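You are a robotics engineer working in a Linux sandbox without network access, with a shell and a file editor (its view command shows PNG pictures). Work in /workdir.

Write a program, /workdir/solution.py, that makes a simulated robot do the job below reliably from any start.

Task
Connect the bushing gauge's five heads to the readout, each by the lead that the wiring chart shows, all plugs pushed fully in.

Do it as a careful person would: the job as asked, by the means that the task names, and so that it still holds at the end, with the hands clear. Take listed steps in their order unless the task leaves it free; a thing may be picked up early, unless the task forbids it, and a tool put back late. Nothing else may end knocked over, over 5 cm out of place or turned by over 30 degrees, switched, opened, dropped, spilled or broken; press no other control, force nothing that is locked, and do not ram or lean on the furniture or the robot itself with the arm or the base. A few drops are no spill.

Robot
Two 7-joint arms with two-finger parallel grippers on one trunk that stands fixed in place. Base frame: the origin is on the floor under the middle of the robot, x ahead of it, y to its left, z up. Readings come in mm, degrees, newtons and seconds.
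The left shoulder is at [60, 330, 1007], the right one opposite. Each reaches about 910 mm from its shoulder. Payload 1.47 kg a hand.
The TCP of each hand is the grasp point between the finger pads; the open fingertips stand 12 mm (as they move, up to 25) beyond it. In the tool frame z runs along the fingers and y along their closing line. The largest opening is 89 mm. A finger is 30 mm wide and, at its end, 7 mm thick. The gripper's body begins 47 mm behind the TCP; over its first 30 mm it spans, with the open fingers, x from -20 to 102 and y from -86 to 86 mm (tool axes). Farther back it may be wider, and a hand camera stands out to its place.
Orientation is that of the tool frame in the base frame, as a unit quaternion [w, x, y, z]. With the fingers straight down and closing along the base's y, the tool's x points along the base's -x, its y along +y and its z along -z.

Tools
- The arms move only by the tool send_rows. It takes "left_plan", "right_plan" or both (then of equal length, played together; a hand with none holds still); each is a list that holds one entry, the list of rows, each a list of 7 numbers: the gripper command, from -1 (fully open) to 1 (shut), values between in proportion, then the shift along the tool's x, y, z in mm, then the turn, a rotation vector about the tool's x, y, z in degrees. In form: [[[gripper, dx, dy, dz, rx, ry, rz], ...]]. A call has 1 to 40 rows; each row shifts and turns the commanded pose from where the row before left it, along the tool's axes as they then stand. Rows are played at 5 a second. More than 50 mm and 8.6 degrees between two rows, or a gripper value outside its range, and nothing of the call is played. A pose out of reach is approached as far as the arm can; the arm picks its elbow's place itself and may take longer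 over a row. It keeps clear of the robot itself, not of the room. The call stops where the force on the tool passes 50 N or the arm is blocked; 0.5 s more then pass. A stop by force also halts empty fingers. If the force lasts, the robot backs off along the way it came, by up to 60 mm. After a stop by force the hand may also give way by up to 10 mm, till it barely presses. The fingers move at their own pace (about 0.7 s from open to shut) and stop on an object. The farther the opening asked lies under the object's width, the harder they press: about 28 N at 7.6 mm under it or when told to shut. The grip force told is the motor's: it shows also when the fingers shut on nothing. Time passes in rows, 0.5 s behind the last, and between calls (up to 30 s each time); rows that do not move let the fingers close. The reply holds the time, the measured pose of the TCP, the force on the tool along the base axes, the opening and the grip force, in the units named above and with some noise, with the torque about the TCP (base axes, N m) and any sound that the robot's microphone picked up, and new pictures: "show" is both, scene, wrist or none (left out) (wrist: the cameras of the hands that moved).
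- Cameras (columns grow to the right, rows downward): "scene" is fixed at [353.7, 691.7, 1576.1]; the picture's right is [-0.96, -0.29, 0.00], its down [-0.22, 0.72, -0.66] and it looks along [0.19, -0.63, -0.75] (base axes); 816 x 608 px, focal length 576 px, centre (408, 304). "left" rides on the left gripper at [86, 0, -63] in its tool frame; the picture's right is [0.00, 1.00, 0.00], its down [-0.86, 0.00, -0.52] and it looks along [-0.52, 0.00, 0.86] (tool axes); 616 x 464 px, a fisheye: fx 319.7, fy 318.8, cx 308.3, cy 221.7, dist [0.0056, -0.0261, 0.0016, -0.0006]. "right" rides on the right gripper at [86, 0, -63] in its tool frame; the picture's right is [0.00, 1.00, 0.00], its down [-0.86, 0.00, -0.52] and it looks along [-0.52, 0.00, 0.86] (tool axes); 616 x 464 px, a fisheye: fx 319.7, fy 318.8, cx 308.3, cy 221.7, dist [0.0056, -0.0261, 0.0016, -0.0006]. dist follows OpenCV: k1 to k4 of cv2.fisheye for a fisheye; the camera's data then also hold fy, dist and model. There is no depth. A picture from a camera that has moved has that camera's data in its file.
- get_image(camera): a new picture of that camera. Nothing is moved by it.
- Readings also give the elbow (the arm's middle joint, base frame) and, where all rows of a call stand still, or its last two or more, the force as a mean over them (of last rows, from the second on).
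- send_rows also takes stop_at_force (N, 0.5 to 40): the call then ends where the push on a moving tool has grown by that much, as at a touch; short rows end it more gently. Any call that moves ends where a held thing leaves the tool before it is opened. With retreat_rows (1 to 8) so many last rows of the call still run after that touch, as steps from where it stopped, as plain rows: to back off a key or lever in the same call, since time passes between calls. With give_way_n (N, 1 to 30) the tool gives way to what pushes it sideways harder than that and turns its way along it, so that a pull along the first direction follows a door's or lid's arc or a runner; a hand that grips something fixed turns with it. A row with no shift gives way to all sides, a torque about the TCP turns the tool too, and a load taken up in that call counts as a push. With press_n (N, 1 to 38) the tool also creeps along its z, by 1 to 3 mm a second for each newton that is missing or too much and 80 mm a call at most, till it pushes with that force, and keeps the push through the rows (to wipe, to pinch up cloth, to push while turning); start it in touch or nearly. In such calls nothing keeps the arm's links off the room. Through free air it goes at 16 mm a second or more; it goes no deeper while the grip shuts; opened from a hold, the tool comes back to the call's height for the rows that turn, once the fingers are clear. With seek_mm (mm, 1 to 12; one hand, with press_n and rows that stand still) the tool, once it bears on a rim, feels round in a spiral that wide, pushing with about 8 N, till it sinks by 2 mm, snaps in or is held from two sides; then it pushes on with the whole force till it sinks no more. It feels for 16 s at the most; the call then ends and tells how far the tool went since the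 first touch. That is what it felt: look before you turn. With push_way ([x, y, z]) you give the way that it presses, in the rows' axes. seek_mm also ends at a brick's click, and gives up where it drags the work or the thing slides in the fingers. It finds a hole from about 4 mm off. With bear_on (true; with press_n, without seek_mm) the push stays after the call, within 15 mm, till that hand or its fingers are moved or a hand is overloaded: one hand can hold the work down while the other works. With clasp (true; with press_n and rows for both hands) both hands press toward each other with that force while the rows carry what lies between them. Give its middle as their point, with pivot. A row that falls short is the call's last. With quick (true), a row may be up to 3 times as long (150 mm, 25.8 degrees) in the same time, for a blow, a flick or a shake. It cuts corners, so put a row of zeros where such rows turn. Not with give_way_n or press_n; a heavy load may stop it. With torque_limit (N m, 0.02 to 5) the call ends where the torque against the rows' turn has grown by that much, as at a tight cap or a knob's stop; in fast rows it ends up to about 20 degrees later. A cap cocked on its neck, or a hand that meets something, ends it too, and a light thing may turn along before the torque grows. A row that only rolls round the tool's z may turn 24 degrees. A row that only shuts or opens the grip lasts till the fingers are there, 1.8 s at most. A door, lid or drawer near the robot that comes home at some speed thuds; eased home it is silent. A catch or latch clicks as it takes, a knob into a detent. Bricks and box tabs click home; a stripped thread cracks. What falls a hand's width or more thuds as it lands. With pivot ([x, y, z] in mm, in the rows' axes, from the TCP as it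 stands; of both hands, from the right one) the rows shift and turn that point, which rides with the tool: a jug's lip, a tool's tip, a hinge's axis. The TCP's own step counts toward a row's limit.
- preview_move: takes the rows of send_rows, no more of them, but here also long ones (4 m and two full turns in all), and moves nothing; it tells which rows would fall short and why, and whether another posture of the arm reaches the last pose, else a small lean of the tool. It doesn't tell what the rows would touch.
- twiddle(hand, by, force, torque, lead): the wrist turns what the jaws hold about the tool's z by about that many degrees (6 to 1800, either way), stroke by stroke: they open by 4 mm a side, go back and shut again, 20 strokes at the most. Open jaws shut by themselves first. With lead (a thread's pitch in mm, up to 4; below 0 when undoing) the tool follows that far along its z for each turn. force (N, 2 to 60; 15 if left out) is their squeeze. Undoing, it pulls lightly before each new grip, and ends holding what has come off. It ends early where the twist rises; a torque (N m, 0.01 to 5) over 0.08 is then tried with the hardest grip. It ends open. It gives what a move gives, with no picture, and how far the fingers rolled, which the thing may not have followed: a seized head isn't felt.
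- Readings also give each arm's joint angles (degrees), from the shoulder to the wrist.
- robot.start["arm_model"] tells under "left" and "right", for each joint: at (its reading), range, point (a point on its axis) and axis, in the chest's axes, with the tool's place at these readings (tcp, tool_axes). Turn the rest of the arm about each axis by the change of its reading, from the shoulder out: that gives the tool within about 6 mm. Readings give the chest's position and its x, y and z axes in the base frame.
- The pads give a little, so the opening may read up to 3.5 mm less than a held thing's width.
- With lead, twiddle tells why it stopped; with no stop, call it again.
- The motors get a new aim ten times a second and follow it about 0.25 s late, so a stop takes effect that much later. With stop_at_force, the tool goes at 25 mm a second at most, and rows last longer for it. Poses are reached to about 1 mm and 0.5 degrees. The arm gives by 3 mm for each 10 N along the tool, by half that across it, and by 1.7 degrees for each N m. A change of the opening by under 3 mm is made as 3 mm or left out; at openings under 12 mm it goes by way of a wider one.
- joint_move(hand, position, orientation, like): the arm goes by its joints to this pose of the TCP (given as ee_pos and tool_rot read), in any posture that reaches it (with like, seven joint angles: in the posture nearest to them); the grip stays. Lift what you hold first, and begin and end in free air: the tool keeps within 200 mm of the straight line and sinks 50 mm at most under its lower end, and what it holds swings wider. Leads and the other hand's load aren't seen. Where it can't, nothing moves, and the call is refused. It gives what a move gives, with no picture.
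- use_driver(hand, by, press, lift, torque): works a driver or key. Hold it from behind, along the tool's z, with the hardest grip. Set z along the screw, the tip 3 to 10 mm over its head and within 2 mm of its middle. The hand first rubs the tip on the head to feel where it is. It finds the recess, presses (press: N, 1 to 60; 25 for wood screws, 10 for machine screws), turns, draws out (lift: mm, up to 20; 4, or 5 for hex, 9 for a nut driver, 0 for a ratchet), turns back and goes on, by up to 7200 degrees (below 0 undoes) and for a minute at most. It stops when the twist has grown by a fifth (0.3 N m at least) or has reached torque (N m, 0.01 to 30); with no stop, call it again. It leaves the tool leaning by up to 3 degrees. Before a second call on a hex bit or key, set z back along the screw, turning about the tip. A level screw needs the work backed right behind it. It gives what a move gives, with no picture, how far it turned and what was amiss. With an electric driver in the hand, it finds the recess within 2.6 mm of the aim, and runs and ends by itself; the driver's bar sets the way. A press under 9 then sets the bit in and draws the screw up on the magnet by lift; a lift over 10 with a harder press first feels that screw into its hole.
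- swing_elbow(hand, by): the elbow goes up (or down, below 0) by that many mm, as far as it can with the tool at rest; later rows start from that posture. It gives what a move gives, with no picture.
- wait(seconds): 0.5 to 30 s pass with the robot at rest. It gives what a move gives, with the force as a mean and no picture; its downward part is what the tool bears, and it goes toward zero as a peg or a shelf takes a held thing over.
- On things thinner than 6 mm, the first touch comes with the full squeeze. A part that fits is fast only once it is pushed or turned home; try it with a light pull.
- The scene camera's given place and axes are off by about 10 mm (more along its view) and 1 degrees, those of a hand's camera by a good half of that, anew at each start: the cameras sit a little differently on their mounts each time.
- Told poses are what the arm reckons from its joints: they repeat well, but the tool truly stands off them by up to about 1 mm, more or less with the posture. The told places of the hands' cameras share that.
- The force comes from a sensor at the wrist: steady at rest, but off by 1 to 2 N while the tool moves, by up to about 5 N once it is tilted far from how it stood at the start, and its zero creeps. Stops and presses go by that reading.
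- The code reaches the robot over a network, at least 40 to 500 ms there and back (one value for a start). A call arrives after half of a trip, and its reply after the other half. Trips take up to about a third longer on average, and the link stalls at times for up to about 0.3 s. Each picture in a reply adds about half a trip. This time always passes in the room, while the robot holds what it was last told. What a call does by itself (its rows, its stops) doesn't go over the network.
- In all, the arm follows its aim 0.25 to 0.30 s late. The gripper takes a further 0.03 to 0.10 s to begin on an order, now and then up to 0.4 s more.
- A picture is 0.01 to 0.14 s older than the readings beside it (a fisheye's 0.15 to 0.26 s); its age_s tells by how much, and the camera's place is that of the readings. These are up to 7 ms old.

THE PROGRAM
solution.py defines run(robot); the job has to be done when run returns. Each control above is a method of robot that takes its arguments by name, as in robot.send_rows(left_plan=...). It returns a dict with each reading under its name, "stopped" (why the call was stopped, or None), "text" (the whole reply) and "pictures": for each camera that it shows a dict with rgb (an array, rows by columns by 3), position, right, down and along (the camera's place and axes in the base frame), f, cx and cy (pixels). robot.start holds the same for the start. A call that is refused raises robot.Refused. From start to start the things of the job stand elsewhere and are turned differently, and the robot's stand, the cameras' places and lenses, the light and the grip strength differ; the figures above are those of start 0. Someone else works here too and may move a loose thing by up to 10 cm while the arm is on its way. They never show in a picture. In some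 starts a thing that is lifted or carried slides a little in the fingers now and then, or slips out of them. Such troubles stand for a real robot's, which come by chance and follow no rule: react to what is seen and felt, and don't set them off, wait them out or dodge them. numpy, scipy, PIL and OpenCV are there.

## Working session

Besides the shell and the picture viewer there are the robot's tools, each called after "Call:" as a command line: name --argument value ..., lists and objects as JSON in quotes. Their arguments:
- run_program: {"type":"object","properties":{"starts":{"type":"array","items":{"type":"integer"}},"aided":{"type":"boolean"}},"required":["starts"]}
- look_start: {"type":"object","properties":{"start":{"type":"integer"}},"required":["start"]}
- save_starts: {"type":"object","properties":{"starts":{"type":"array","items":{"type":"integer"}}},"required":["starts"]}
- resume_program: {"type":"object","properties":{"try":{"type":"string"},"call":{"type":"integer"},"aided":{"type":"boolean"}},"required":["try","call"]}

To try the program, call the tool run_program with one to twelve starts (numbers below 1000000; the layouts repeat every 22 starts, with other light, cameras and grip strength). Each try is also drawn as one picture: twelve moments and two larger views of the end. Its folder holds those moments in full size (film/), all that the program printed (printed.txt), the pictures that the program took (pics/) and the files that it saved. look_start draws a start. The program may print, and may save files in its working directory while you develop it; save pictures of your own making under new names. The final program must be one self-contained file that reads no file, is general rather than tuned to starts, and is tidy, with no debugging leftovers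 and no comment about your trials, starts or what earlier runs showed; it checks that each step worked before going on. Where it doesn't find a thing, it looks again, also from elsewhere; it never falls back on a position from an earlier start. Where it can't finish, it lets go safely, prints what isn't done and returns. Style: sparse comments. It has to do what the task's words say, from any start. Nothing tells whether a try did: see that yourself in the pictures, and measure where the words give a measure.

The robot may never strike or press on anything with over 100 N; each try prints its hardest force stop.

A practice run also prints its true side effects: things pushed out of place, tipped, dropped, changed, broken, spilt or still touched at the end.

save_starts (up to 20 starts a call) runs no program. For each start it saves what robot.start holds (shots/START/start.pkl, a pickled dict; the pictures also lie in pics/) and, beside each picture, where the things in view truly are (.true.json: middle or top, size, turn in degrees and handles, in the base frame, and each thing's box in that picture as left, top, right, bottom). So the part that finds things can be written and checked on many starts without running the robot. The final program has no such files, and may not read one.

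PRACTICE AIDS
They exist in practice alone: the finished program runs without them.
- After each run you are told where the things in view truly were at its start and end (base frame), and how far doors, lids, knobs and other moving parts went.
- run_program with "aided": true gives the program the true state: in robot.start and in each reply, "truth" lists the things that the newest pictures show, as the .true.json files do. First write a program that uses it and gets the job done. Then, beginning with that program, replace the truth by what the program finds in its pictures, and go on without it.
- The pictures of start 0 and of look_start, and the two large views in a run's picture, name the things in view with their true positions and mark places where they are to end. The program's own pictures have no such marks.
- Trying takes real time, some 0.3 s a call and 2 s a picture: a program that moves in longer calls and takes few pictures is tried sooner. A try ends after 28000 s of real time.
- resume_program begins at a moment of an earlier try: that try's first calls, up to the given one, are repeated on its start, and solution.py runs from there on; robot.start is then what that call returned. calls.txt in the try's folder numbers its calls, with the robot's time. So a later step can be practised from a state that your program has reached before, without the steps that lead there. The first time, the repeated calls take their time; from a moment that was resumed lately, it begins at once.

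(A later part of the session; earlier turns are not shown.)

```bash
cd /workdir && cat parts/p2b.py parts/p4.py
```

```text
# ---------------------------------------------------------------- grasps

GRIP_OFFSET = -8.0  # fingers this far back on the barrel stay clear of the box when the plug is home
FINGER_HALF_WIDTH = 15.0
FINGER_THICKNESS = 7.0
WIDE, NARROW = 22.0, 18.0


def hand_hull(opening):
    """Points on the outside of the gripper, in tool axes."""
    back = np.arange(0.0, 73.0, 4.0)
    half = opening / 2 + np.interp(back, [0, 55, 59, 72], [FINGER_THICKNESS, 37, 47, 52])
    fingers = [(x, side * y, FINGER_REACH - b) for b, y in zip(back, half) for side in (-1, 1) for x in (-15, 0, 15)]
    body = [(x, side * y, -45) for x, y in ((-20, 45), (20, 45), (60, 30), (102, 28)) for side in (-1, 0, 1)]
    return np.array(fingers + body)


class Grasp:
    """A pose for the open fingers round a lying plug. The hand may lean aside, or stay above a cord."""

    def __init__(self, plug, offset=GRIP_OFFSET, lean=0.0, opening=WIDE, raised=0.0):
        self.plug, self.offset, self.lean, self.opening, self.raised = plug, offset, lean, opening, raised
        self.axes = attitude(plug.yaw, 0, lean)
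        self.tips = max(raised, (opening / 2 + FINGER_THICKNESS) * abs(np.sin(np.radians(lean))))
        depth = (BARREL_RADIUS - self.tips) / np.cos(np.radians(lean))
        self.position = plug.centre + offset * plug.axis + (depth - FINGER_REACH) * self.axes[:, 2]
        self.firm = depth > 4.5 and abs(offset - GRIP_OFFSET) < 3

    def on(self, plug):
        return Grasp(plug, self.offset, self.lean, self.opening, self.raised)

    def pose(self, back=0.0):
        return self.position - back * self.axes[:, 2], self.axes

    def clearance(self, bench):
        hull = self.position + hand_hull(self.opening) @ self.axes.T
        way_in = hull[:6] - np.arange(5, 50, 5)[:, None, None] * self.axes[:, 2]
        return bench.clearance(np.concatenate([hull, way_in.reshape(-1, 3)]))

    def footprint(self, inner=BARREL_RADIUS + 1.5):
        """Points on the level of the plug that the fingers land on and sweep over."""
        along = self.offset + np.arange(-FINGER_HALF_WIDTH - 1, FINGER_HALF_WIDTH + 2)
        across = np.arange(inner, self.opening / 2 + FINGER_THICKNESS + 1.5)
        across = np.r_[-across, across]
        return self.plug.centre + along[:, None, None] * self.plug.axis + across[:, None] * heading(self.plug.yaw + 90)


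class Clutter:
    """What lies round a plug: cords, other plugs, and cords that cross over it."""

    def __init__(self, plan, plug):
        self.plan = plan
        along, across = plug.local(plan.points)
        itself = (along > -50) & (along < PIN_END + 4) & (np.abs(across) < BARREL_RADIUS + 4)
        self.cords = np.maximum(plan.others(plug.colour), plan.shares[plug.colour] * ~itself) > 0.5
        self.cords &= ~((along > BARREL_HALF - 2) & (along < PIN_END + 4) & (np.abs(across) < 4))
        self.plugs = np.zeros_like(self.cords)
        for colour in COLOURS:
            for other in plan.plugs(colour):
                if np.linalg.norm(other.centre - plug.centre) > 10:
                    self.plugs |= other.distance(plan.points) < 0
        on_top = self.cords & (along > BOOT_END) & (along < BARREL_HALF) & (np.abs(across) < 4)
        self.crossing = np.zeros_like(self.cords)
        if on_top.sum() * plan.step ** 2 > 12:
            self.crossing = self.cords & (ndimage.distance_transform_edt(~on_top) * plan.step < 25)

    def area(self, layer, points):
        return float(self.plan.at(layer, points).sum())


def least_lean(plug, offset, opening, bench, limit):
    """The most upright grasp that keeps the hand off the boxes and the seated plugs, or None."""
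    for lean in sorted(np.arange(-limit, limit + 1, 2.5), key=abs):
        grasp = Grasp(plug, offset, lean, opening)
        if grasp.clearance(bench) > (3 if abs(lean) < 15 else 1.5):
            return grasp
    return None


def choose_grasp(clutter, plug, bench):
    """The best way to take hold of a lying plug, or None."""
    options = []
    for offset, opening in itertools.product((GRIP_OFFSET, -4, -12, 0, -16, 5, -20, 10, 15, 19), (WIDE, NARROW)):
        grasp = least_lean(plug, offset, opening, bench, 10 if opening == WIDE else 22.5)
        if grasp is None:
            continue
        footprint = grasp.footprint()
        cost = 0.1 * abs(offset - GRIP_OFFSET) + 0.005 * grasp.lean ** 2 + 0.1 * (WIDE - opening)
        cost += 0.5 * clutter.area(clutter.plugs, footprint) + 0.2 * clutter.area(clutter.crossing, footprint)
        cords = clutter.area(clutter.cords, footprint)
        if cords > 6:
            if abs(grasp.lean) > 10:
                continue
            cost += 2 + 0.002 * cords
            grasp = Grasp(plug, offset, grasp.lean, opening, CORD_THICKNESS)
        options.append((cost, grasp))
    cost, grasp = min(options, key=lambda option: option[0], default=(np.inf, None))
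    if grasp: dbg('   grasp', plug.centre.round(1), round(plug.yaw), 'cost', round(cost, 1), 'off', grasp.offset, 'lean', grasp.lean, grasp.opening, grasp.raised)  #DBG
    return grasp if cost < 15 else None


def choose_roll(plug, bench):
    """Where shut fingertips can roll a plug away from a box: their pose and their stroke, or None."""
    ways = [heading(bench.panels[0].yaw + turn) for turn in (180, 90, -90)]
    way = max(ways, key=lambda way: bench.box_distance(plug.centre + 10 * way))
    distance = bench.box_distance(plug.centre)
    if distance > 65 or abs(way @ plug.axis) > 0.75:
        return None
    axes = attitude(yaw_of(-way))
    for lead in np.arange(-11.0, 14.5, 0.5):
        position = plug.centre + lead * way + (BARREL_RADIUS + FINGER_REACH) * UP
        stroke = 2 * (FINGER_HALF_WIDTH + 2 - lead) * way  # a rolling barrel goes half as far as the fingers
        hull = position + hand_hull(0) @ axes.T
        if bench.clearance(hull + np.linspace(0, 1, 6)[:, None, None] * stroke) > np.clip(distance - 7, 1, 4):
            return position, axes, stroke
    return None


def choose_pinch(plan, colour, end, bench, misses):
    """A clear place to pinch a lead's cord near its loose end, and the way along the cord to that end."""
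    own = plan.shares[colour]
    inside = ndimage.distance_transform_edt(own > 0.5) * plan.step
    from_barrel = ndimage.distance_transform_edt(np.pad(inside < 5, 1))[1:-1, 1:-1] * plan.step
    middle = (inside > 1.2) & (inside > ndimage.maximum_filter(inside, 5) - 0.3) & (from_barrel > 25)
    middle &= (np.linalg.norm(plan.points - end, axis=2) < 300) & (bench.ahead_of_boxes(plan.points) < bench.FRONT - 15)
    others = np.maximum(plan.others(colour), from_barrel < 8)
    ways = np.array([heading(yaw) for yaw in range(0, 180, 6)])
    options = []
    for point in plan.points[middle][::max(1, middle.sum() // 80)]:
        straight = plan.at(own, point + np.arange(-14, 15, 2)[:, None, None] * ways).mean(0)
        way = ways[straight.argmax()] * np.copysign(1, ways[straight.argmax()] @ (end - point))
        for turn in (0, 180):
            stand_in = Plug(colour, [*point[:2], bench.height + BARREL_RADIUS], yaw_of(way) + turn)
            grasp = least_lean(stand_in, 0, NARROW, bench, 5)
            if grasp and straight.max() > 0.7:
                cost = 0.03 * np.linalg.norm(point - end) + 0.005 * turn
                cost += 3 * sum(np.linalg.norm(point - miss) < 25 for miss in misses)
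                cost += 0.03 * (plan.at(others, grasp.footprint(0)).sum() + plan.at(own, grasp.footprint()).sum())
                options.append((cost, grasp, way))
    if not options:
        raise Failure(f"the {colour} cord cannot be pinched")
    return min(options, key=lambda option: option[0])[1:]


def clear_spot(clutter, plug, bench, natural_yaw):
    """A place nearby where the plug can lie free, so that upright fingers get a firm grip."""
    plan = clutter.plan
    room = plan.room(clutter.cords | clutter.plugs)
    spots = []
    for turn in (0, -20, 20, -40, 40):
        yaw = plug.yaw + turn
        centres = grid(plug.centre, heading(yaw), heading(yaw + 90), 180, 220, 5).reshape(-1, 3)
        centres = centres[(bench.box_distance(centres) > 50) & (bench.ahead_of_boxes(centres) < bench.FRONT - 30)]
        free = plan.at(room, centres[:, None] + np.arange(-30, 21, 5)[:, None] * heading(yaw)).min(1)
        shift = centres - plug.centre
        cost = (0.02 * np.linalg.norm(shift, axis=1) + 0.02 * (shift @ plug.axis).clip(0) + 0.02 * abs(turn)
                + 0.005 * abs(wrap(yaw - natural_yaw)) + 0.15 * (25 - free).clip(0) + 0.6 * (20 - free).clip(0))
        spots += [(c, centre, yaw) for c, centre in zip(cost, centres)]
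    for _, centre, yaw in sorted(spots, key=lambda spot: spot[0]):
        spot = Plug(plug.colour, centre, yaw)
        if Grasp(spot).clearance(bench) > 8:
            return spot
    raise Failure(f"there is no clear place for the {plug.colour} plug")


# ---------------------------------------------------------------- motion

class Hand:
    """One arm with its gripper and camera."""

    CAMERA = np.array([86.0, 0.0, -63.0])
    LOOKING_DOWN = [-55, 25, 85, 112, -25, 70, -137]  # postures that keep the wrist well bent
    LOOKING_AHEAD = [-45, 45, 80, 125, -80, 55, -100]
    PARKED = {"left": (500.0, 400.0, 980.0), "right": (500.0, -260.0, 980.0)}  # a wall stands close on the right

    def __init__(self, robot, side):
        self.robot, self.side = robot, side
        self.outward = 1 if side == "left" else -1
        self.mount = np.zeros(6)
        self.take(robot.start)
        self.grip = self.command_for(self.read("opening"))

    def read(self, name):
        return np.asarray(self.reply[f"{self.side}_{name}"], float)

    def take(self, reply):
        self.reply = reply
        print(self.side, reply['t'], *self.read('joint angles'), *self.read('elbow'), *self.read('ee_pos'), file=open('joints.txt', 'a'))  #DBG
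        self.position = self.read("ee_pos")
        self.axes = Rotation.from_quat(np.roll(self.read("tool_rot"), -1)).as_matrix()

    @staticmethod
    def command_for(opening):
        return float(np.clip(1 - 2 * opening / MAX_OPENING, -1, 1))

    def reachable_yaw(self, yaw):
        """The yaw counted the way that this wrist can turn."""
        return self.outward * ((self.outward * yaw + 40) % 360 - 40)

    def send(self, rows, **options):
        try:
            self.take(self.robot.send_rows(**{f"{self.side}_plan": [rows]}, **options))
        except self.robot.Refused as refusal:
            raise Failure(f"a move of the {self.side} hand was refused: {refusal}")
        return self.reply["stopped"]

    def heard_snap(self):
        return "snap" in self.reply["text"]

    def still(self, count):
        return [[self.grip, 0, 0, 0, 0, 0, 0] for _ in range(count)]

    def rows_to(self, poses, step):
        rows, position, axes = [], self.position, self.axes
        for goal, goal_axes in poses:
            start, end = (self.reachable_yaw(yaw_of(a[:, 1]) - 90) for a in (axes, goal_axes))
            tilts = [Rotation.from_euler("z", -yaw, degrees=True) * Rotation.from_matrix(a)
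                     for yaw, a in ((start, axes), (end, goal_axes))]
            tilt = (tilts[0].inv() * tilts[1]).as_rotvec(degrees=True)
            count = int(max(np.linalg.norm(goal - position) / step, (abs(end - start) + np.linalg.norm(tilt)) / 8)) + 1
            shift = (goal - position) / count
            for share in np.arange(1, count + 1) / count:
                turned = (Rotation.from_euler("z", start + share * (end - start), degrees=True) * tilts[0]
                          * Rotation.from_rotvec(share * tilt, degrees=True)).as_matrix()
                turn = Rotation.from_matrix(axes.T @ turned).as_rotvec(degrees=True)
                rows.append([self.grip, *map(float, axes.T @ shift), *map(float, turn)])
                axes = turned
            position = goal
        return rows

    def move(self, *poses, step=40.0, settle=1, **options):
        """Go straight through poses (position, axes). Returns why the hand was stopped, if it was."""
        rows = self.rows_to(poses, step) + self.still(settle)
        for first in range(0, len(rows), 40):
            last = first + 40 >= len(rows)
            if self.send(rows[first:first + 40], **{k: v for k, v in options.items() if last or k != "show"}):
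                break
        dbg('      mv', self.side[0], self.reply['t'], poses[-1][0].round(1), (self.position - poses[-1][0]).round(1), self.read('force'), self.read('opening'), self.read('joint angles')[-1], (self.reply['stopped'] or '')[:90], 'SNAP' if 'snap' in self.reply['text'] else '')  #DBG
        return self.reply["stopped"]

    def go(self, *poses, **options):
        """Move through free air and make sure that the hand arrived."""
        position, axes = poses[-1]
        for way in (poses, poses[-1:]):
            if self.move(*way, **options):
                raise Failure(f"the {self.side} hand was {self.reply['stopped']}")
            if np.linalg.norm(self.position - position) < 4 and Rotation.from_matrix(self.axes.T @ axes).magnitude() < 0.04:
                return
        raise Failure(f"the {self.side} hand did not reach {np.round(position)}")

    def shift(self, by, **options):
        return self.move((self.position + by, self.axes), **options)

    def touch(self, by, force=3.0, step=0.8):
        """Creep on until something pushes back. Returns whether it did."""
        return bool(self.shift(by, step=step, stop_at_force=force))

    def look(self, *poses):
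        """A picture from the last of poses, or from here."""
        if self.move(*(poses or [(self.position, self.axes)]), settle=3, show="wrist"):
            raise Failure(f"the {self.side} hand was {self.reply['stopped']}")
        return View(self.reply["pictures"][self.side], self.mount)

    def camera_at(self, position, yaw, pitch=0.0):
        axes = attitude(yaw, pitch)
        return position - axes @ self.CAMERA, axes

    def open_to(self, opening):
        self.grip = self.command_for(opening)
        self.send(self.still(2))
        dbg('      grip', self.reply['t'], opening, self.read('opening'), self.read('finger_force'), self.read('force'))  #DBG

    def rise(self, height):
        """Go straight up clear of the sockets, then on up to that height within easy reach."""
        x, y, z = self.position
        if z < height:
            clear = np.clip(BENCH_HEIGHT + 120, z, height)
            self.move((np.array([x, y, clear]), self.axes), (np.array([min(x, 580), y, height]), self.axes))

    def swing_to(self, position, axes, posture):
        """Move by the joints to a pose, in the posture nearest to the given one. Returns whether it arrived."""
        turn = np.roll(Rotation.from_matrix(axes).as_quat(), 1)
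        try:
            self.take(self.robot.joint_move(hand=self.side, position=position.tolist(), orientation=turn.tolist(),
                                            like=posture))
        except self.robot.Refused as refusal:  #DBG
            dbg('   JOINT MOVE REFUSED', refusal)  #DBG
            return False  #DBG
        except self.robot.Refused:
            return False
        dbg('      jm', self.reply['t'], self.position, self.reply['stopped'], self.read('joint angles'), self.read('elbow'))  #DBG
        return not self.reply["stopped"]

    def reset_at(self, position, axes, posture=LOOKING_DOWN):
        """Go as near as it can to a pose high above the bench, and stand there with the elbow out."""
        self.rise(BENCH_HEIGHT + 220)
        if not self.swing_to(position, axes, posture):
            self.move((position, axes))
            self.swing_to(self.position, self.axes, posture)

    def park(self):
        self.reset_at(np.array(self.PARKED[self.side]), attitude(10 * self.outward))
```

```bash
cd /workdir && cat parts/p5.py
```

```text
# ---------------------------------------------------------------- one box and its hand

def first_success(action, choices):
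    """Try action on each of choices until it works."""
    for choice in choices[:-1]:
        with contextlib.suppress(Failure):
            return action(choice)
        dbg('   FAILED', action, choice)  #DBG
    return action(choices[-1])


class Station:
    """A hand and the box whose sockets it serves."""

    # camera places: out from the box, outward along it, up; then yaw and pitch
    CALIBRATION_VIEWS = ((170, 0, 65, 0, 45), (190, 70, 100, 0, 22), (140, 0, 170, 0, 0),
                         (145, -130, 100, 42, 22), (115, -115, 150, 70, 0))
    OVERVIEWS = ((220, 70, 260), (150, 220, 240), (170, -80, 240), (90, 0, 240))
    CARRY_HEIGHT = 85.0
    TRIES = 9

    def __init__(self, hand, name):
        self.hand, self.name = hand, name
        self.panel = self.words = self.bench = None
        self.sockets = {}  # by the lead's colour
        self.loose = {}  # the plugs last seen on the bench, by colour
        self.tries = dict.fromkeys(COLOURS, 0)
        self.fumbles = dict.fromkeys(COLOURS, 0)  # failed pick-ups in a row
        self.misses = []  # places where a pinch of a cord has failed
        self.held = None  # the middle of the held plug, in tool axes
        self.taken = None  # the grasp by which that plug was taken

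    def point(self, out, outward, up):
        return self.panel.point(out, -self.hand.outward * outward, up)

    def outwardness(self, point):
        return (self.panel.centre - point) @ self.panel.right * self.hand.outward

    def home(self, colour):
        """A plug as it stands when it is fully in this colour's socket."""
        socket = self.panel.sockets[self.sockets[colour]]
        return Plug(colour, socket - BARREL_HALF * self.panel.inward, self.panel.yaw)

    def pending(self):
        return [colour for colour in self.sockets if (self.name, colour) not in self.bench.seated]

    def to_do(self):
        return [colour for colour in self.pending() if self.tries[colour] < self.TRIES]

    # ------------------------------------------------------------ measuring

    def locate(self, eye, accept):
        """Find the box from eye, measure its sockets and the camera's mount, and read its labels."""
        hand = self.hand
        hand.reset_at(*hand.camera_at(np.array(eye, float), 0, 29), hand.LOOKING_AHEAD)
        self.panel = next(filter(accept, find_panels(hand.look())), None)
        if self.panel is None:
            raise Failure(f"the {self.name} was not found")
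        pictures = [hand.look(hand.camera_at(self.point(*place), self.panel.yaw + hand.outward * yaw, pitch)).picture
                    for *place, yaw, pitch in self.CALIBRATION_VIEWS]
        self.panel, hand.mount = fit_panel(pictures, self.panel)
        self.words = read_labels(View(pictures[0], hand.mount), self.panel)

    def stand_at(self, place):
        hand = self.hand
        position, axes = hand.camera_at(self.point(*place), self.panel.yaw + 10 * hand.outward)
        if np.linalg.norm(hand.position - position) > 5:
            hand.reset_at(position, axes)

    def stand_by(self):
        self.stand_at(self.OVERVIEWS[0])

    def overview(self, place, **options):
        self.stand_at(place)
        middle = self.point(90, place[1], 0)
        return Plan(self.hand.look(), self.bench, middle, self.panel.yaw, 720, 320, 1.0, **options)

    def feel_bench(self, place):
        """Touch the bench where it is bare, to learn its height as this arm reckons it."""
        hand, bench = self.hand, self.bench
        plan = self.overview(place)
        room = plan.room(plan.others(None) > 0.5)
        cost = np.linalg.norm(plan.points - self.point(120, 120, 0), axis=2) + 20 * (35 - room).clip(0)
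        cost[bench.ahead_of_boxes(plan.points) < 80] = np.inf
        spot = plan.points[np.unravel_index(cost.argmin(), cost.shape)]
        grasp = Grasp(Plug(None, spot, self.panel.yaw + 90 * hand.outward), offset=0)
        hand.grip = hand.command_for(WIDE)
        hand.go(grasp.pose(100), grasp.pose(25))
        hand.move(grasp.pose(9), step=5, stop_at_force=5)
        touched = hand.touch(-16 * UP)
        height = hand.position[2] - FINGER_REACH
        hand.shift(60 * UP, step=15)
        dbg('   bench', round(bench.height, 1), round(height, 1), spot.round())  #DBG
        if not touched or abs(height - bench.height) > 5:
            raise Failure("the bench was not felt where it was seen")
        bench.height = height
        self.panel = Panel([*self.panel.centre[:2], height + SOCKET_HEIGHT], self.panel.yaw)

    # ------------------------------------------------------------ finding

    def own_plug(self, plan, colour):
        """This side's plug of a lead, if the plan shows it."""
        plugs = plan.plugs(colour)[:2]
        if len(plugs) == 1 and all(plug.colour != colour for plug in self.bench.seated.values()):
            points_inward = plugs[0].axis @ self.panel.right * self.hand.outward > 0
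            if points_inward and self.outwardness(plugs[0].centre) < -125:
                return None
        return max(plugs, key=lambda plug: self.outwardness(plug.centre), default=None)

    def survey(self):
        """Find this side's loose plugs, from further places if some are not seen at once."""
        self.loose = {}
        for place in self.OVERVIEWS:
            missing = [colour for colour in self.to_do() if colour not in self.loose]
            if not missing:
                break
            with contextlib.suppress(Failure):
                plan = self.overview(place)
                plugs = (self.own_plug(plan, colour) for colour in missing)
                self.loose.update({plug.colour: plug for plug in plugs if plug})
        self.stand_by()

    def study(self, plug):
        """Look down on a plug; returns it as it lies now, and the plan of its surroundings."""
        hand, bench = self.hand, self.bench
        for _ in range(3):
            ahead = bench.ahead_of_boxes(plug.centre)
            yaw = hand.outward * np.clip(hand.outward * hand.reachable_yaw(plug.yaw), 70, 130)
            eye = plug.centre - self.panel.inward * (np.clip(ahead, 45, 190) - ahead) - 35 * heading(yaw) + 205 * UP
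            plan = Plan(hand.look(hand.camera_at(eye, yaw)), bench, plug.centre, 0, 300, 300, 0.8)
            found = min(plan.plugs(plug.colour), key=lambda p: np.linalg.norm(p.centre - plug.centre), default=None)
            if found is None:
                break
            if np.linalg.norm(found.centre - plug.centre) < 30:
                return found, plan
            plug = found
        raise Failure(f"the {plug.colour} plug is not where it was seen")

    def close_up(self, view, plug):
        """The plug as a picture from close by shows it: unchanged if it is hidden, None if it is gone."""
        plan = Plan(view, self.bench, plug.centre, plug.yaw, 120, 140, 0.5)
        barrel = plug.outline(view.position, plan.rays, BARREL_RADIUS, -BARREL_HALF, BARREL_HALF) > 0
        if (plan.seen & (plan.others(plug.colour) < 0.5))[barrel].mean() < 0.6:
            dbg('    close hidden')  #DBG
            return plug
        found = plan.refit(plug, blurs=(4.0, 2.0, 0.8))
        dbg('    close', found and (np.round(plug.local(found.centre), 1), round(wrap(found.yaw - plug.yaw), 1), round(found.misfit, 2)))  #DBG
        return found

    def vanishing_point(self, colour):
        """Where the cord of a lead whose plug is not seen passes out of sight."""
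        plan = self.overview(self.OVERVIEWS[0], level=CORD_THICKNESS / 2)
        cord = ndimage.binary_opening(plan.shares[colour] > 0.5, disc(1))
        if not cord.any():
            raise Failure(f"the {colour} lead is not in sight")
        points = plan.points[cord]
        hidden = plan.room(~plan.seen)[cord] < 6
        return points[np.argmax(self.outwardness(points) + 250 * hidden)]

    # ------------------------------------------------------------ picking up

    def grip(self, grasp):
        """Lower the open fingers and shut them. Returns how far short of the grasp they stopped."""
        hand = self.hand
        if hand.move(grasp.pose(6), step=5, stop_at_force=5):
            raise Failure("the fingers met something on their way down")
        short = 0.0
        if hand.move(grasp.pose(0 if grasp.raised == grasp.tips > 0 else -4), step=0.8, stop_at_force=3):
            short = float((grasp.position - hand.position) @ grasp.axes[:, 2])
            if short > 6:
                raise Failure("the fingers landed on something")
            # the lower of two leaning fingers lifts as they shut, so the hand follows it down
            hand.shift((1.5 if abs(grasp.lean) > 12 else -0.5) * grasp.axes[:, 2], settle=0)
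        hand.open_to(0)
        dbg('    grip short', round(short, 1), hand.read('opening'), hand.read('force'))  #DBG
        self.held = hand.axes.T @ (grasp.plug.centre - hand.position) * [1, 0, 1]
        return short

    def holds_barrel(self):
        return 11.5 < self.hand.read("opening") < 14.5

    def carried_to(self, centre, axes):
        """The pose that brings the middle of the held plug to centre."""
        return centre - axes @ self.held, axes

    def held_at(self, height=None):
        centre = self.hand.position + self.hand.axes @ self.held
        return centre if height is None else np.array([*centre[:2], self.bench.height + height])

    def pick_up(self, grasp, clutter):
        """Take a lying plug in a firm, level grip."""
        hand, plug = self.hand, grasp.plug
        hand.grip = hand.command_for(grasp.opening)
        seen = self.close_up(hand.look(grasp.pose(100), grasp.pose(40)), plug)
        mismatch = plug.mismatch(seen) if seen else np.inf  # grows if the plug is propped up on a cord
        if mismatch > 12:
            raise Failure(f"the {plug.colour} plug has moved")
        along, _ = plug.local(seen.centre)
        grasp = grasp.on(Plug(plug.colour, seen.centre - 0.5 * along * plug.axis, seen.yaw))
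        if grasp.clearance(self.bench) < -2:
            raise Failure(f"there is no room for the hand at the {plug.colour} plug")
        hand.go(grasp.pose(22))
        short = self.grip(grasp)
        if not 4 < hand.read("opening") < 22:
            raise Failure(f"the fingers missed the {plug.colour} plug")
        if grasp.firm and short < 2 and mismatch < 3.5 and self.holds_barrel():
            self.taken = grasp
            return
        spot = clear_spot(clutter, grasp.plug, self.bench, 90 * hand.outward)
        if abs(grasp.lean) > 17:
            hand.shift(-16 * unit(grasp.axes[:, 2] * [1, 1, 0]) + 2.5 * UP, step=4)
        self.regrip(spot)

    def lay_down(self, grasp, height):
        """Carry the held plug at that height to the place of a grasp, set it down and open the fingers."""
        hand, spot = self.hand, grasp.plug.centre
        over = np.array([*spot[:2], self.bench.height + height])
        hand.go(self.carried_to(self.held_at(height), hand.axes), self.carried_to(over, hand.axes),
                self.carried_to(over, grasp.axes), self.carried_to(spot + 8 * UP, grasp.axes), step=12)
        hand.touch(-14 * UP, force=2.5)
        hand.shift(0.6 * UP, settle=0)
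        hand.open_to(WIDE)

    def regrip(self, spot):
        """Lay the held plug on a clear spot and take it again, deep between upright fingers."""
        dbg('   regrip at', spot.centre.round(1), round(spot.yaw))  #DBG
        self.lay_down(Grasp(spot), 26)
        along, _ = spot.local((self.close_up(self.hand.look(), spot) or spot).centre)
        grasp = Grasp(Plug(spot.colour, spot.centre + along * spot.axis, spot.yaw))
        if self.grip(grasp) > 2 or not self.holds_barrel():
            raise Failure(f"the grip on the {spot.colour} plug is not firm")
        self.taken = grasp

    def roll(self, position, axes, stroke):
        """Roll a plug under the shut fingertips."""
        hand = self.hand
        dbg('   roll', position.round(), stroke.round())  #DBG
        hand.grip = hand.command_for(0)
        hand.go((position + 100 * UP, hand.axes), (position + 100 * UP, axes), (position + 72 * UP, axes))
        if not hand.move((position + 6 * UP, axes), step=5, stop_at_force=5) and hand.touch(-11 * UP):
            hand.shift(-0.7 * UP)
            hand.shift(stroke, step=2.5, stop_at_force=8)
        hand.shift(100 * UP, step=15)

    def tug(self, colour, end):
        """Draw a lead's loose end into the open by its cord."""
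        hand, bench = self.hand, self.bench
        ahead = bench.ahead_of_boxes(end)
        eye = end - self.panel.inward * (np.clip(ahead + 60, 140, 230) - ahead) + 220 * UP
        hand.rise(bench.height + 150)
        view = hand.look(hand.camera_at(eye, self.panel.yaw))
        plan = Plan(view, bench, end, self.panel.yaw, 600, 400, 0.8, level=CORD_THICKNESS / 2)
        grasp, way = choose_pinch(plan, colour, end, bench, self.misses)
        along = -max(45, 0.3 * np.linalg.norm(grasp.plug.centre - end)) * way
        out = -self.panel.inward * np.clip(130 - bench.ahead_of_boxes(grasp.plug.centre + along), -90, 90)
        dbg('   tug', colour, end.round(), grasp.plug.centre.round(), round(grasp.plug.yaw), out.round(), along.round())  #DBG
        hand.grip = hand.command_for(grasp.opening)
        hand.go(grasp.pose(110), grasp.pose(22))
        self.grip(grasp)
        if not 2 < hand.read("opening") < 11:
            self.misses.append(grasp.plug.centre)
            raise Failure(f"the fingers missed the {colour} cord")
        for leg in (14 * UP, out, along, -8 * UP):
            hand.shift(leg, step=3, stop_at_force=5)
        self.let_go()

    def let_go(self):
        """Set down whatever the hand holds, and back away."""
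        hand, taken, self.taken = self.hand, self.taken, None
        if taken and hand.read("opening") > 4 and self.held_at()[2] > self.bench.height + 20:
            with contextlib.suppress(Failure):
                self.lay_down(taken, self.CARRY_HEIGHT)
        if hand.read("opening") < NARROW - 2:
            hand.open_to(NARROW)
        hand.shift(-50 * hand.axes[:, 2], step=15)

    # ------------------------------------------------------------ plugging in

    def before(self, home, short, up=0.0):
        """The pose that holds the plug that far short of home."""
        return self.carried_to(home.centre - short * home.axis + up * UP, attitude(home.yaw))

    def short_of(self, home):
        return float((home.centre - self.held_at()) @ home.axis)

    def plug_in(self, home):
        hand, pin = self.hand, PIN_END - BARREL_HALF
        hand.go(self.carried_to(self.held_at(self.CARRY_HEIGHT), hand.axes),
                self.before(home, pin + 25, self.CARRY_HEIGHT - SOCKET_HEIGHT),
                self.before(home, pin + 14, 12), step=20)
        hand.go(self.before(home, pin + 7), step=10, settle=2)
        hand.look()  #DBG
        dbg('    standoff', self.held.round(1))  #DBG
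        if not self.holds_barrel():
            raise Failure(f"the {home.colour} plug has slid in the fingers")
        hand.move(self.before(home, -4), step=0.8, stop_at_force=4)
        if not self.push_home(home):
            hand.shift(-22 * home.axis, step=3)
            raise Failure(f"the {home.colour} plug did not snap in")
        self.taken = None
        self.bench.seated[self.name, home.colour] = home
        hand.open_to(WIDE)
        hand.shift(60 * UP, step=15)

    def push_home(self, home):
        """Push the held plug, whose pin is at the socket, ever harder. Returns whether it snapped in."""
        hand, first = self.hand, self.short_of(home)
        dbg('    first touch', round(first, 1), (hand.position - self.before(home, 0)[0])[1:].round(1))  #DBG
        for force in (12, 22, 30):
            hand.touch((10 + force / 2.6) * home.axis, force=force, step=1.0)
            dbg('    push', force, round(first - self.short_of(home), 1), (hand.position - self.before(home, 0)[0])[1:].round(1), hand.read('force'), hand.heard_snap())  #DBG
            if not hand.heard_snap() and force == 12 and first > 5 and first - self.short_of(home) < 1.5:
                hand.send(hand.still(3), press_n=12, seek_mm=5, push_way=[-1, 0, 0])
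                dbg('    seek', round(first - self.short_of(home), 1), (hand.position - self.before(home, 0)[0])[1:].round(1), hand.heard_snap(), str(hand.reply['stopped'])[:80])  #DBG
                if not hand.heard_snap() and first - self.short_of(home) < 2:
                    return False
            if hand.heard_snap():
                return True
        return False

    def connect(self, colour):
        """Plug in this side's end of a lead, or else make it easier to get at."""
        self.tries[colour] += 1
        dbg('==', self.name, colour, self.hand.reply['t'], 'try', self.tries[colour], 'missing', set(self.to_do()) - set(self.loose))  #DBG
        if colour not in self.loose:
            return self.tug(colour, self.vanishing_point(colour))
        plug = self.loose[colour]
        for _ in range(4 if self.fumbles[colour] < 2 else 0):
            plug, plan = self.study(plug)
            clutter = Clutter(plan, plug)
            grasp, roll = choose_grasp(clutter, plug, self.bench), choose_roll(plug, self.bench)
            if grasp:
                self.fumbles[colour] += 1
                self.pick_up(grasp, clutter)
                self.fumbles[colour] = 0
                return self.plug_in(self.home(colour))
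            wedged = self.bench.box_distance(plug.centre) < 14  # so short a roll is apt to spring back
            if not roll or wedged and self.tries[colour] % 2:
                break
            self.roll(*roll)
        self.fumbles[colour] = 0
        return self.tug(colour, plug.centre)

    # ------------------------------------------------------------ checking

    def gaps(self):
        """How far each plug that is seen at its socket stands out of it."""
        gaps = {}
        for outward in (0, 50, -50):
            missing = [colour for colour in self.sockets if colour not in self.pending() and colour not in gaps]
            if not missing:
                break
            self.stand_at((70, outward, 225))
            plan = Plan(self.hand.look(), self.bench, self.point(55, 0, 0), self.panel.yaw, 260, 110, 0.6,
                        level=SOCKET_HEIGHT)
            for colour in missing:
                home = self.home(colour)
                plug = plan.fit(lambda x: Plug(colour, home.centre - x[0] * home.axis + x[1] * self.panel.right,
                                               home.yaw), [1, 0], blurs=(4.0, 2.0, 0.8))
                dbg('    inspect', colour, plug and (np.round(home.local(plug.centre), 1), round(plug.misfit, 2)))  #DBG
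                if plug and abs(home.local(plug.centre)[1]) < 4 and -12 < home.local(plug.centre)[0] < 4:
                    gaps[colour] = -home.local(plug.centre)[0]
        return gaps

    def rework(self, colour, gap, draw_out):
        """Take hold of a plug that stands out of its socket; push it in, or draw it out onto the bench."""
        hand, home = self.hand, self.home(colour)
        dbg('   push again', colour, round(gap, 1), draw_out)  #DBG
        grasp = Grasp(Plug(colour, home.centre - gap * home.axis, home.yaw))
        hand.grip = hand.command_for(WIDE)
        hand.go(grasp.pose(80), grasp.pose(22))
        if not hand.move(grasp.pose(0), step=3, stop_at_force=4):
            hand.open_to(0)
            if self.holds_barrel() and draw_out:
                hand.shift(-75 * home.axis, step=3)
                hand.touch(-SOCKET_HEIGHT * UP, step=2)
            elif self.holds_barrel():
                hand.touch(22 * home.axis, force=25, step=1.0)
            hand.open_to(WIDE)
        hand.shift(60 * UP, step=15)

    def verify(self):
        """Look at the sockets and rework what stands out. What is not fully in then counts as loose again."""
        gaps = self.gaps()
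        for draw_out, limit in ((False, 2.5), (True, 3.0)):
            proud = {colour: gap for colour, gap in gaps.items() if gap > limit}
            for colour, gap in proud.items():
                with contextlib.suppress(Failure):
                    self.rework(colour, gap, draw_out)
            if proud:
                gaps = self.gaps()
        for colour in self.sockets:
            if gaps.get(colour, np.inf) > 3:
                self.bench.seated.pop((self.name, colour), None)
        self.stand_by()
```

```bash
cd /workdir && cat parts/p6.py parts/p3.py parts/x3.py; ls runs | tail -30
```

```text
# ---------------------------------------------------------------- the job

# camera places: out from the readout, to the right, up; then pitch
CHART_VIEWS = ((50, -120, 250, 45), (70, -160, 260, 45), (50, -70, 250, 45), (110, -140, 290, 43), (90, -200, 260, 45),
               (90, -20, 270, 45))
LEAD_SPAN = 550.0  # how far a loose end can lie from the bend in front of the seated end


def harm(first, later):
    """How much plugging in one end, (station, colour), would hinder the later pick-up of another."""
    station, home = first[0], first[0].home(first[1])
    centre = later[0].loose[later[1]].centre
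    ahead = station.bench.ahead_of_boxes(centre)
    near_box, near_edge = ahead < 60, ahead > Bench.FRONT - 60
    cramped = station.bench.box_distance(centre) < 40
    if first[1] == later[1]:
        drag = np.linalg.norm(home.centre - 75 * home.axis - centre) - LEAD_SPAN
        return (0.015 + 0.03 * near_box) * max(drag, 0) + near_edge * (0.5 + 0.005 * max(-drag, 0))
    beside = station.outwardness(centre) - station.outwardness(home.centre)
    if ahead < 90 and abs(beside) < 50:
        return 8.0 if near_box else 2.0
    if later[0] is not station:
        return 0.0
    crosses = station.outwardness(home.centre) > station.outwardness(station.home(later[1]).centre)
    return 0.2 * crosses + 1.0 * (beside < 45) + 0.15 * (near_box or near_edge) + 2.0 * cramped


def next_end(stations):
    """The (station, colour) that begins the order of work with the least harm."""
    ends = [(station, colour) for station in stations for colour in station.to_do()]
    rounds = [station.tries[colour] // 3 for station, colour in ends]
    ends = [end for end, turn in zip(ends, rounds) if turn == min(rounds)]
    unseen = [(station, colour) for station, colour in ends if colour not in station.loose]
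    if unseen:
        return unseen[0]
    harms = np.array([[harm(first, later) for later in ends] for first in ends])
    best = {(): (0.0, None)}
    for count in range(1, len(ends) + 1):
        for group in itertools.combinations(range(len(ends)), count):
            rests = ((k, [other for other in group if other != k]) for k in group)
            best[group] = min((harms[k, rest].sum() + best[tuple(rest)][0], k) for k, rest in rests)
    dbg('   order harm', round(best[tuple(range(len(ends)))][0], 2), [(s.name[0], c, s.loose[c].centre[:2].round().tolist(), round(s.loose[c].yaw)) for s, c in ends])  #DBG
    return ends[best[tuple(range(len(ends)))][1]]


def read_wiring(gauge, readout):
    """Read the chart from several places, until two readings agree."""
    hand, readings = readout.hand, []
    hand.rise(BENCH_HEIGHT + 260)
    for *place, pitch in CHART_VIEWS:
        view = hand.look(hand.camera_at(readout.panel.point(*place), readout.panel.yaw, pitch))
        with contextlib.suppress(Failure):
            readings.append(read_chart(view, gauge.words, readout.words))
            if readings.count(readings[-1]) == 2:
                return readings[-1]
    raise Failure("the wiring chart could not be read")


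def prepare(gauge, readout):
    """Measure both boxes and the bench, and read which socket each lead belongs in."""
    readout.hand.park()
    first_success(lambda eye: gauge.locate(eye, lambda panel: panel.centre[1] > 50),
                  [(370, 200, 930), (400, 280, 920), (400, 120, 920)])
    gauge.hand.park()
    eyes = [gauge.panel.point(*place) for place in ((260, 310, 140), (210, 360, 130), (220, 270, 120))]
    first_success(lambda eye: readout.locate(eye, lambda panel: gauge.outwardness(panel.centre) < -240), eyes)
    wiring, seated = read_wiring(gauge, readout), {}
    for side, station in ((1, readout), (0, gauge)):
        station.bench = Bench([gauge.panel, readout.panel], station.panel.centre[2] - SOCKET_HEIGHT, seated)
        station.sockets = {colour: sockets[side] for colour, sockets in wiring.items()}
        first_success(station.feel_bench, station.OVERVIEWS)
        station.stand_by()


def connect_all(stations):
    while any(station.to_do() for station in stations):
        for station in stations:
            station.survey()
        station, colour = next_end(stations)
        try:
            station.connect(colour)
        except Failure as failure:
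            dbg('   FAILED', failure)  #DBG
            print(f"Trying again: {failure}.")
            station.let_go()
        station.stand_by()


def run(robot):
    stations = [Station(Hand(robot, "left"), "gauge"), Station(Hand(robot, "right"), "readout")]
    try:
        prepare(*stations)
        for _ in range(3):
            connect_all(stations)
            for station in stations:
                station.verify()
            if not any(station.to_do() for station in stations):
                break
    except Failure as failure:
        dbg('   STOPPED', failure)  #DBG
        print(f"Stopped: {failure}.")
    for station in stations:
        with contextlib.suppress(Failure):
            station.let_go()
            station.hand.park()
    undone = [f"the {colour} lead at the {station.name}" for station in stations
              for colour in (station.pending() if station.sockets else COLOURS)]
    print(f"Not plugged in: {', '.join(undone)}." if undone else "All five leads are connected.")


# ---------------------------------------------------------------- wiring chart

def lettering(grey):
    """Darkness of the ink on a light ground."""
    return (1 - grey / np.percentile(grey, 85).clip(1)).astype(np.float32)


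def read_labels(view, panel):
    """Pictures of the words above the five sockets, cut to their extent."""
    words = []
    for socket in panel.sockets:
        ink = lettering(view.sample(grid(socket + 20 * UP, panel.right, -UP, 41, 12.5, 0.25)).mean(2))
        rows, columns = np.nonzero(ink > 0.45 * ink.max())
        words.append(ink[max(rows.min() - 3, 0):rows.max() + 4, max(columns.min() - 3, 0):columns.max() + 4])
    return words


def chart_bars(rgb):
    """Left and right ends of the four vividly coloured leads drawn on the chart, top one first."""
    grey = rgb.min(2)
    paper = np.median(rgb[grey >= np.percentile(grey, 92)], axis=0)
    hue, saturation, value = cv2.split(cv2.cvtColor((rgb / paper).astype(np.float32), cv2.COLOR_RGB2HSV))
    candidates = []
    for colour, (low, high) in HUES.items():
        mask = ((hue - low) % 360 <= (high - low) % 360) & (saturation * value > 0.17) & (saturation > 0.25)
        labels, count = ndimage.label(cv2.morphologyEx(mask.astype(np.uint8), cv2.MORPH_OPEN, disc(1)))
        bars = []
        for k in np.argsort(-np.bincount(labels.ravel())[1:])[:6]:
            pixels = np.argwhere(labels == k + 1)[:, ::-1]
            if len(pixels) < 200:
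                break
            middle, way = pixels.mean(0), np.linalg.eigh(np.cov(pixels.T))[1][:, 1]
            way = way * np.sign(way[0])
            ends = np.percentile((pixels - middle) @ way, [0.3, 99.7])
            if way[0] > 0.85 and (ends[1] - ends[0]) ** 2 > 6 * len(pixels):
                bars.append((colour, middle + ends[:, None] * way))
        candidates.append(bars)

    def scatter(bars):
        ends = np.array([bar for _, bar in bars])
        return ends[..., 0].std(0).sum() / np.ptp(ends[..., 0], axis=1).mean()

    best = min(itertools.product(*candidates), key=scatter, default=None)
    if best is None or scatter(best) > 0.3:
        raise Failure("the wiring chart was not seen")
    return sorted(best, key=lambda bar: bar[1][:, 1].mean())


def likeness(word, field):
    """The best correlation of a label's word, at any size, with a field of the chart."""
    def at(width, height):
        sized = cv2.resize(word, (width, height), interpolation=cv2.INTER_AREA)
        return cv2.matchTemplate(field, sized, cv2.TM_CCOEFF_NORMED).max(), width, height

    _, width, height = max(at(w, h) for w in range(48, 110, 3) for h in (18, 21, 24, 27))
    return max(at(width + w, height + h) for w in range(-2, 3) for h in range(-2, 3))[0]


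def assign(words, fields):
    """Which label each field names, the worst of these matches, and the lead over the next best choice."""
    scores = np.array([[likeness(word, field) for word in words] for field in fields])
    orders = np.array(list(itertools.permutations(range(5))))
    totals = scores[range(5), orders].sum(1)
    second, first = np.argsort(totals)[-2:]
    return orders[first], scores[range(5), orders[first]].min(), totals[first] - totals[second]


def read_chart(view, gauge_words, readout_words):
    """For each lead's colour, the numbers of its gauge socket and its readout socket."""
    right, down, along = view.axes.T
    rgb = view.sample(grid(view.position + 500 * along, -right, -down, 1500, 900, 1.0))
    bars = chart_bars(rgb)
    ends = np.concatenate([bar for _, bar in bars])
    readings = []
    for white in range(5):
        colours = [colour for colour, _ in bars]
        colours.insert(white, "white")
        places = np.array([[x, 20.0 + 40 * row] for row in range(5) if row != white for x in (125, 345)])
        flatten = cv2.findHomography(ends, places)[0]
        if flatten is None or np.abs(cv2.perspectiveTransform(ends[None], flatten) - places).max() > 5:
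            continue
        sheet = cv2.GaussianBlur(cv2.warpPerspective(rgb.mean(2), flatten, (470, 200)), (0, 0), 1.0)
        heads, channels = (assign(words, [lettering(sheet[40 * row:40 * row + 40, x:x + 128]) for row in range(5)])
                           for words, x in ((gauge_words, 0), (readout_words, 342)))
        dbg('   chart', colours, heads, channels)  #DBG
        if min(heads[1], channels[1]) > 0.72 and min(heads[2], channels[2]) > 0.04:
            readings.append((heads[1] + channels[1], dict(zip(colours, zip(heads[0].tolist(), channels[0].tolist())))))
    if not readings:
        raise Failure("the wiring chart could not be read")
    return max(readings, key=lambda reading: reading[0])[1]


_n = {"plug": 0, "study": 0, "pick": 0, "push": 0}
_plug_in, _study, _pick, _push, _before = Station.plug_in, Station.study, Station.pick_up, Station.push_home, Station.before
_tilt = [0]
def before(self, home, short, up=0.0):
    p, a = _before(self, home, short, up)
    if _tilt[0]:
        return self.carried_to(home.centre - short * home.axis + up * UP, attitude(home.yaw, _tilt[0]))
    return p, a
Station.before = before
def plug_in(self, home):
    _n["plug"] += 1
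    n, hand = _n["plug"], self.hand
    _tilt[0] = 0
    if n in (2, 11):
        dbg('   FAILED inject drop')
        hand.go(self.carried_to(self.held_at(self.CARRY_HEIGHT), hand.axes), self.before(home, 40, 40), step=20)
        hand.open_to(20); hand.open_to(0)
    if n == 4:
        dbg('   FAILED inject low 4'); self.held = self.held - [0, 0, 4]
    if n == 5:
        dbg('   FAILED inject tilt 10'); _tilt[0] = 10
    if n == 7:
        dbg('   FAILED inject high 9'); self.held = self.held + [0, 0, 9]
    if n == 9:
        dbg('   FAILED inject back 6, side 2.5'); self.held = self.held + [-6, 2.5, 0]
    return _plug_in(self, home)
Station.plug_in = plug_in
def push_home(self, home):
    if _n["plug"] in (1, 10):
        dbg('   FAILED inject half push')
        self.hand.touch(15 * home.axis, force=10, step=1.0)
        return True
    return _push(self, home)
Station.push_home = push_home
def study(self, plug):
    _n["study"] += 1
    if _n["study"] == 3:
        dbg('   FAILED inject moved'); plug = Plug(plug.colour, plug.centre + [-50, 85, 0], plug.yaw)
    return _study(self, plug)
Station.study = study
def pick_up(self, grasp, clutter):
    _n["pick"] += 1
    if _n["pick"] == 6:
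        dbg('   FAILED inject moved late'); p = grasp.plug; grasp = grasp.on(Plug(p.colour, p.centre + [-20, 25, 0], p.yaw))
    return _pick(self, grasp, clutter)
Station.pick_up = pick_up
018_start8
018_start9
019_start12
019_start13
019_start14
019_start16
019_start17
019_start28
020_start18
020_start20
020_start21
020_start23
020_start24
020_start39
021_start39
022_start39
023_start39
024_start26
024_start32
024_start33
024_start37
024_start41
024_start42
024_start61
025_start10
025_start11
025_start6
026_start10
026_start15
026_start6
```

```bash
cd /workdir && ls runs/026_start6 && cat runs/026_start6/printed.txt | tail -40 && grep -n -i -E "force|stopped|blocked" runs/026_start6/log.txt | grep -v "push on" | cut -c1-220 | awk 'length>0' | tail -30
```

```text
calls.txt
film
film.png
joints.txt
log.txt
pics
printed.txt
solution.py
Trying again: the white plug has slid in the fingers.
Trying again: the white plug is not where it was seen.
Trying again: the white plug did not snap in.
Trying again: the blue plug did not snap in.
Trying again: the blue plug has moved.
Trying again: the green plug has slid in the fingers.
Trying again: the green plug did not snap in.
Trying again: the green plug did not snap in.
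Trying again: the red plug did not snap in.
Trying again: the grip on the red plug is not firm.
Trying again: the left hand did not reach [563. 252. 778.].
Trying again: the white plug did not snap in.
Trying again: the grip on the white plug is not firm.
Not plugged in: the red lead at the gauge, the blue lead at the gauge.
993:      mv r 1353.0 [ 584.  -148.   758.7] [-0.1 -0.1 11.4] [ 0.  -0.1  0.2] 12.8 -149.6 stopped in row 17 (right hand): the force on the tool changed by as much as was asked; the 
1061:      mv l 1425.3 [608.  211.3 761.1] [ 0.2 -0.5  4.1] [1.1 0.2 1. ] 21.6 -105.4 stopped in row 12 (left hand): the force on the tool changed by as much as was asked; the  
1069:      mv l 1436.8 [671.  170.6 799.2] [-13.9  -0.3  -0.2] [0.9 0.3 0.2] 12.8 -139.6 stopped in row 11 (left hand): the force on the tool changed by as much as was asked; the  
1071:      mv l 1439.8 [671.7 170.4 799. ] [-9.6  0.1  0. ] [ 1.  -0.2 -1.4] 12.8 -140.2 stopped in row 12 (left hand): the force on the tool changed by as much as was asked; the  
1073:      mv l 1443.5 [680.6 170.6 799. ] [-13.   -0.3  -0.5] [-0.9  0.  -1.4] 12.8 -141.4 stopped in row 15 (left hand): the force on the tool changed by as much as was asked; the  SNAP
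1099:      mv l 1473.5 [493.2 269.2 762.9] [-0.7 -0.3  6.4] [1.1 0.1 0.7] 12.8 -92.6 stopped in row 12 (left hand): the force on the tool changed by as much as was asked; the  
1105:      mv l 1482.1 [498.9 276.6 761.1] [ 0.4 -0.3  4. ] [1.2 0.6 0.4] 22.0 -93.9 stopped in row 12 (left hand): the force on the tool changed by as much as was asked; the  
1113:      mv l 1494.1 [670.7 305.6 799.1] [-12.5  -0.   -0.6] [ 0.7  0.  -0.2] 12.8 -151.4 stopped in row 13 (left hand): the force on the tool changed by as much as was asked; the  
1115:      mv l 1497.0 [672.8 305.7 798.5] [-9.8 -0.3  0.3] [ 1.2  0.  -0.1] 12.8 -151.7 stopped in row 11 (left hand): the force on the tool changed by as much as was asked; the  
1117:      mv l 1500.5 [681.5 305.5 798.8] [-13.6  -0.1  -0.4] [ 0.9 -0.1 -0.1] 12.8 -152.2 stopped in row 14 (left hand): the force on the tool changed by as much as was asked; the  SNAP
1135:      mv r 1520.2 [ 578.6 -201.   760.5] [-0.2  0.2  4.1] [-0.3  0.   0.5] 21.6 -69.3 stopped in row 10 (right hand): the force on the tool changed by as much as was asked; the 
1143:      mv r 1532.9 [ 669.4 -148.1  798.6] [-12.5  -1.3  -0.4] [-0.7 -0.5 -0.3] 12.8 -138.5 stopped in row 13 (right hand): the force on the tool changed by as much as was asked; the 
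1145:      mv r 1535.3 [ 671.5 -149.4  798.2] [-11.8   0.1   0.2] [-0.1 -0.3 -0.1] 12.8 -139.0 stopped in row 9 (right hand): the force on the tool changed by as much as was asked; the  
1147:      mv r 1539.1 [ 678.2 -149.3  798.4] [-13.2   0.1  -0.8] [-0.5 -0.6 -0.4] 12.8 -139.7 stopped in row 15 (right hand): the force on the tool changed by as much as was asked; the SNAP
1191:      mv l 1590.6 [588.6 256.5 761.1] [0.4 0.1 8. ] [1.3 1.  2.2] 17.6 -123.5 stopped in row 8 (left hand): the force on the tool changed by as much as was asked; the c 
1220:      mv l 1631.1 [566.3 331.6 764.2] [0.7 0.5 5.9] [0.8 0.1 0.9] 12.8 -144.2 stopped in row 12 (left hand): the force on the tool changed by as much as was asked; the  
1226:      mv l 1640.0 [538.7 332.7 761.1] [-0.2 -0.   4.4] [0.4 0.  1. ] 22.0 -143.7 stopped in row 10 (left hand): the force on the tool changed by as much as was asked; the  
1234:      mv l 1653.1 [670.8 215.6 799.6] [-9.9 -0.4  1.7] [ 0.2 -0.2  2.2] 12.8 -143.2 stopped in row 17 (left hand): the force on the tool changed by as much as was asked; the  
1238:      mv l 1659.6 [692.6 215.9 800.3] [-17.7   0.3  -0.4] [-3.6  0.6  3.4] 12.8 -144.7 stopped in row 9 (left hand): the force on the tool changed by as much as was asked; the c 
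1240:      mv l 1662.5 [696.4 216.3 799.9] [-21.5   0.2   0.3] [-3.   0.5  2.6] 12.8 -144.5 stopped in row 11 (left hand): the force on the tool changed by as much as was asked; the  
1245:      mv l 1673.5 [538.  332.2 758.2] [ 0.6 -0.4  8.3] [1.3 0.4 0.6] 12.8 -144.7 stopped in row 9 (left hand): the force on the tool changed by as much as was asked; the c 
1265:      mv l 1694.6 [504.  316.6 761.1] [ 0.5 -0.3  4. ] [1.3 0.6 0.7] 21.6 -116.7 stopped in row 11 (left hand): the force on the tool changed by as much as was asked; the  
1271:      mv l 1702.3 [499.7 343.7 759.8] [-0.1 -0.3  5.4] [ 1.4 -0.2  0.4] 12.8 -120.7 stopped in row 13 (left hand): the force on the tool changed by as much as was asked; the  
1277:      mv l 1710.6 [508.5 348.7 761.1] [-0.1  0.3  4.1] [1.3 0.4 0.4] 21.6 -121.3 stopped in row 10 (left hand): the force on the tool changed by as much as was asked; the  
1300:      mv l 1734.2 [512.5 342.6 761.1] [-0.3  0.   4.1] [1.3 0.6 0.4] 22.0 -103.1 stopped in row 10 (left hand): the force on the tool changed by as much as was asked; the  
1306:      mv l 1742.1 [552.  328.9 759.5] [ 0.4 -0.9  5.8] [1.1 0.7 0. ] 12.8 -102.1 stopped in row 12 (left hand): the force on the tool changed by as much as was asked; the  
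1312:      mv l 1750.0 [555.4 331.6 761.1] [-0.5 -0.5  4.2] [0.8 0.7 0.9] 22.3 -102.2 stopped in row 9 (left hand): the force on the tool changed by as much as was asked; the c 
1320:      mv l 1762.4 [670.3 215.6 799.2] [-12.3  -0.5  -0.6] [ 0.3  0.1 -0.4] 12.8 -143.6 stopped in row 14 (left hand): the force on the tool changed by as much as was asked; the  
1322:      mv l 1764.9 [672.6 215.2 798.6] [-11.2  -0.3   0. ] [ 0.6  0.1 -0.4] 12.8 -144.0 stopped in row 9 (left hand): the force on the tool changed by as much as was asked; the c 
1324:      mv l 1768.5 [679.9 215.  798.6] [-13.5   0.   -0.2] [-3.2  1.1  0.7] 12.8 -144.9 stopped in row 15 (left hand): the force on the tool changed by as much as was asked; the  SNAP
```

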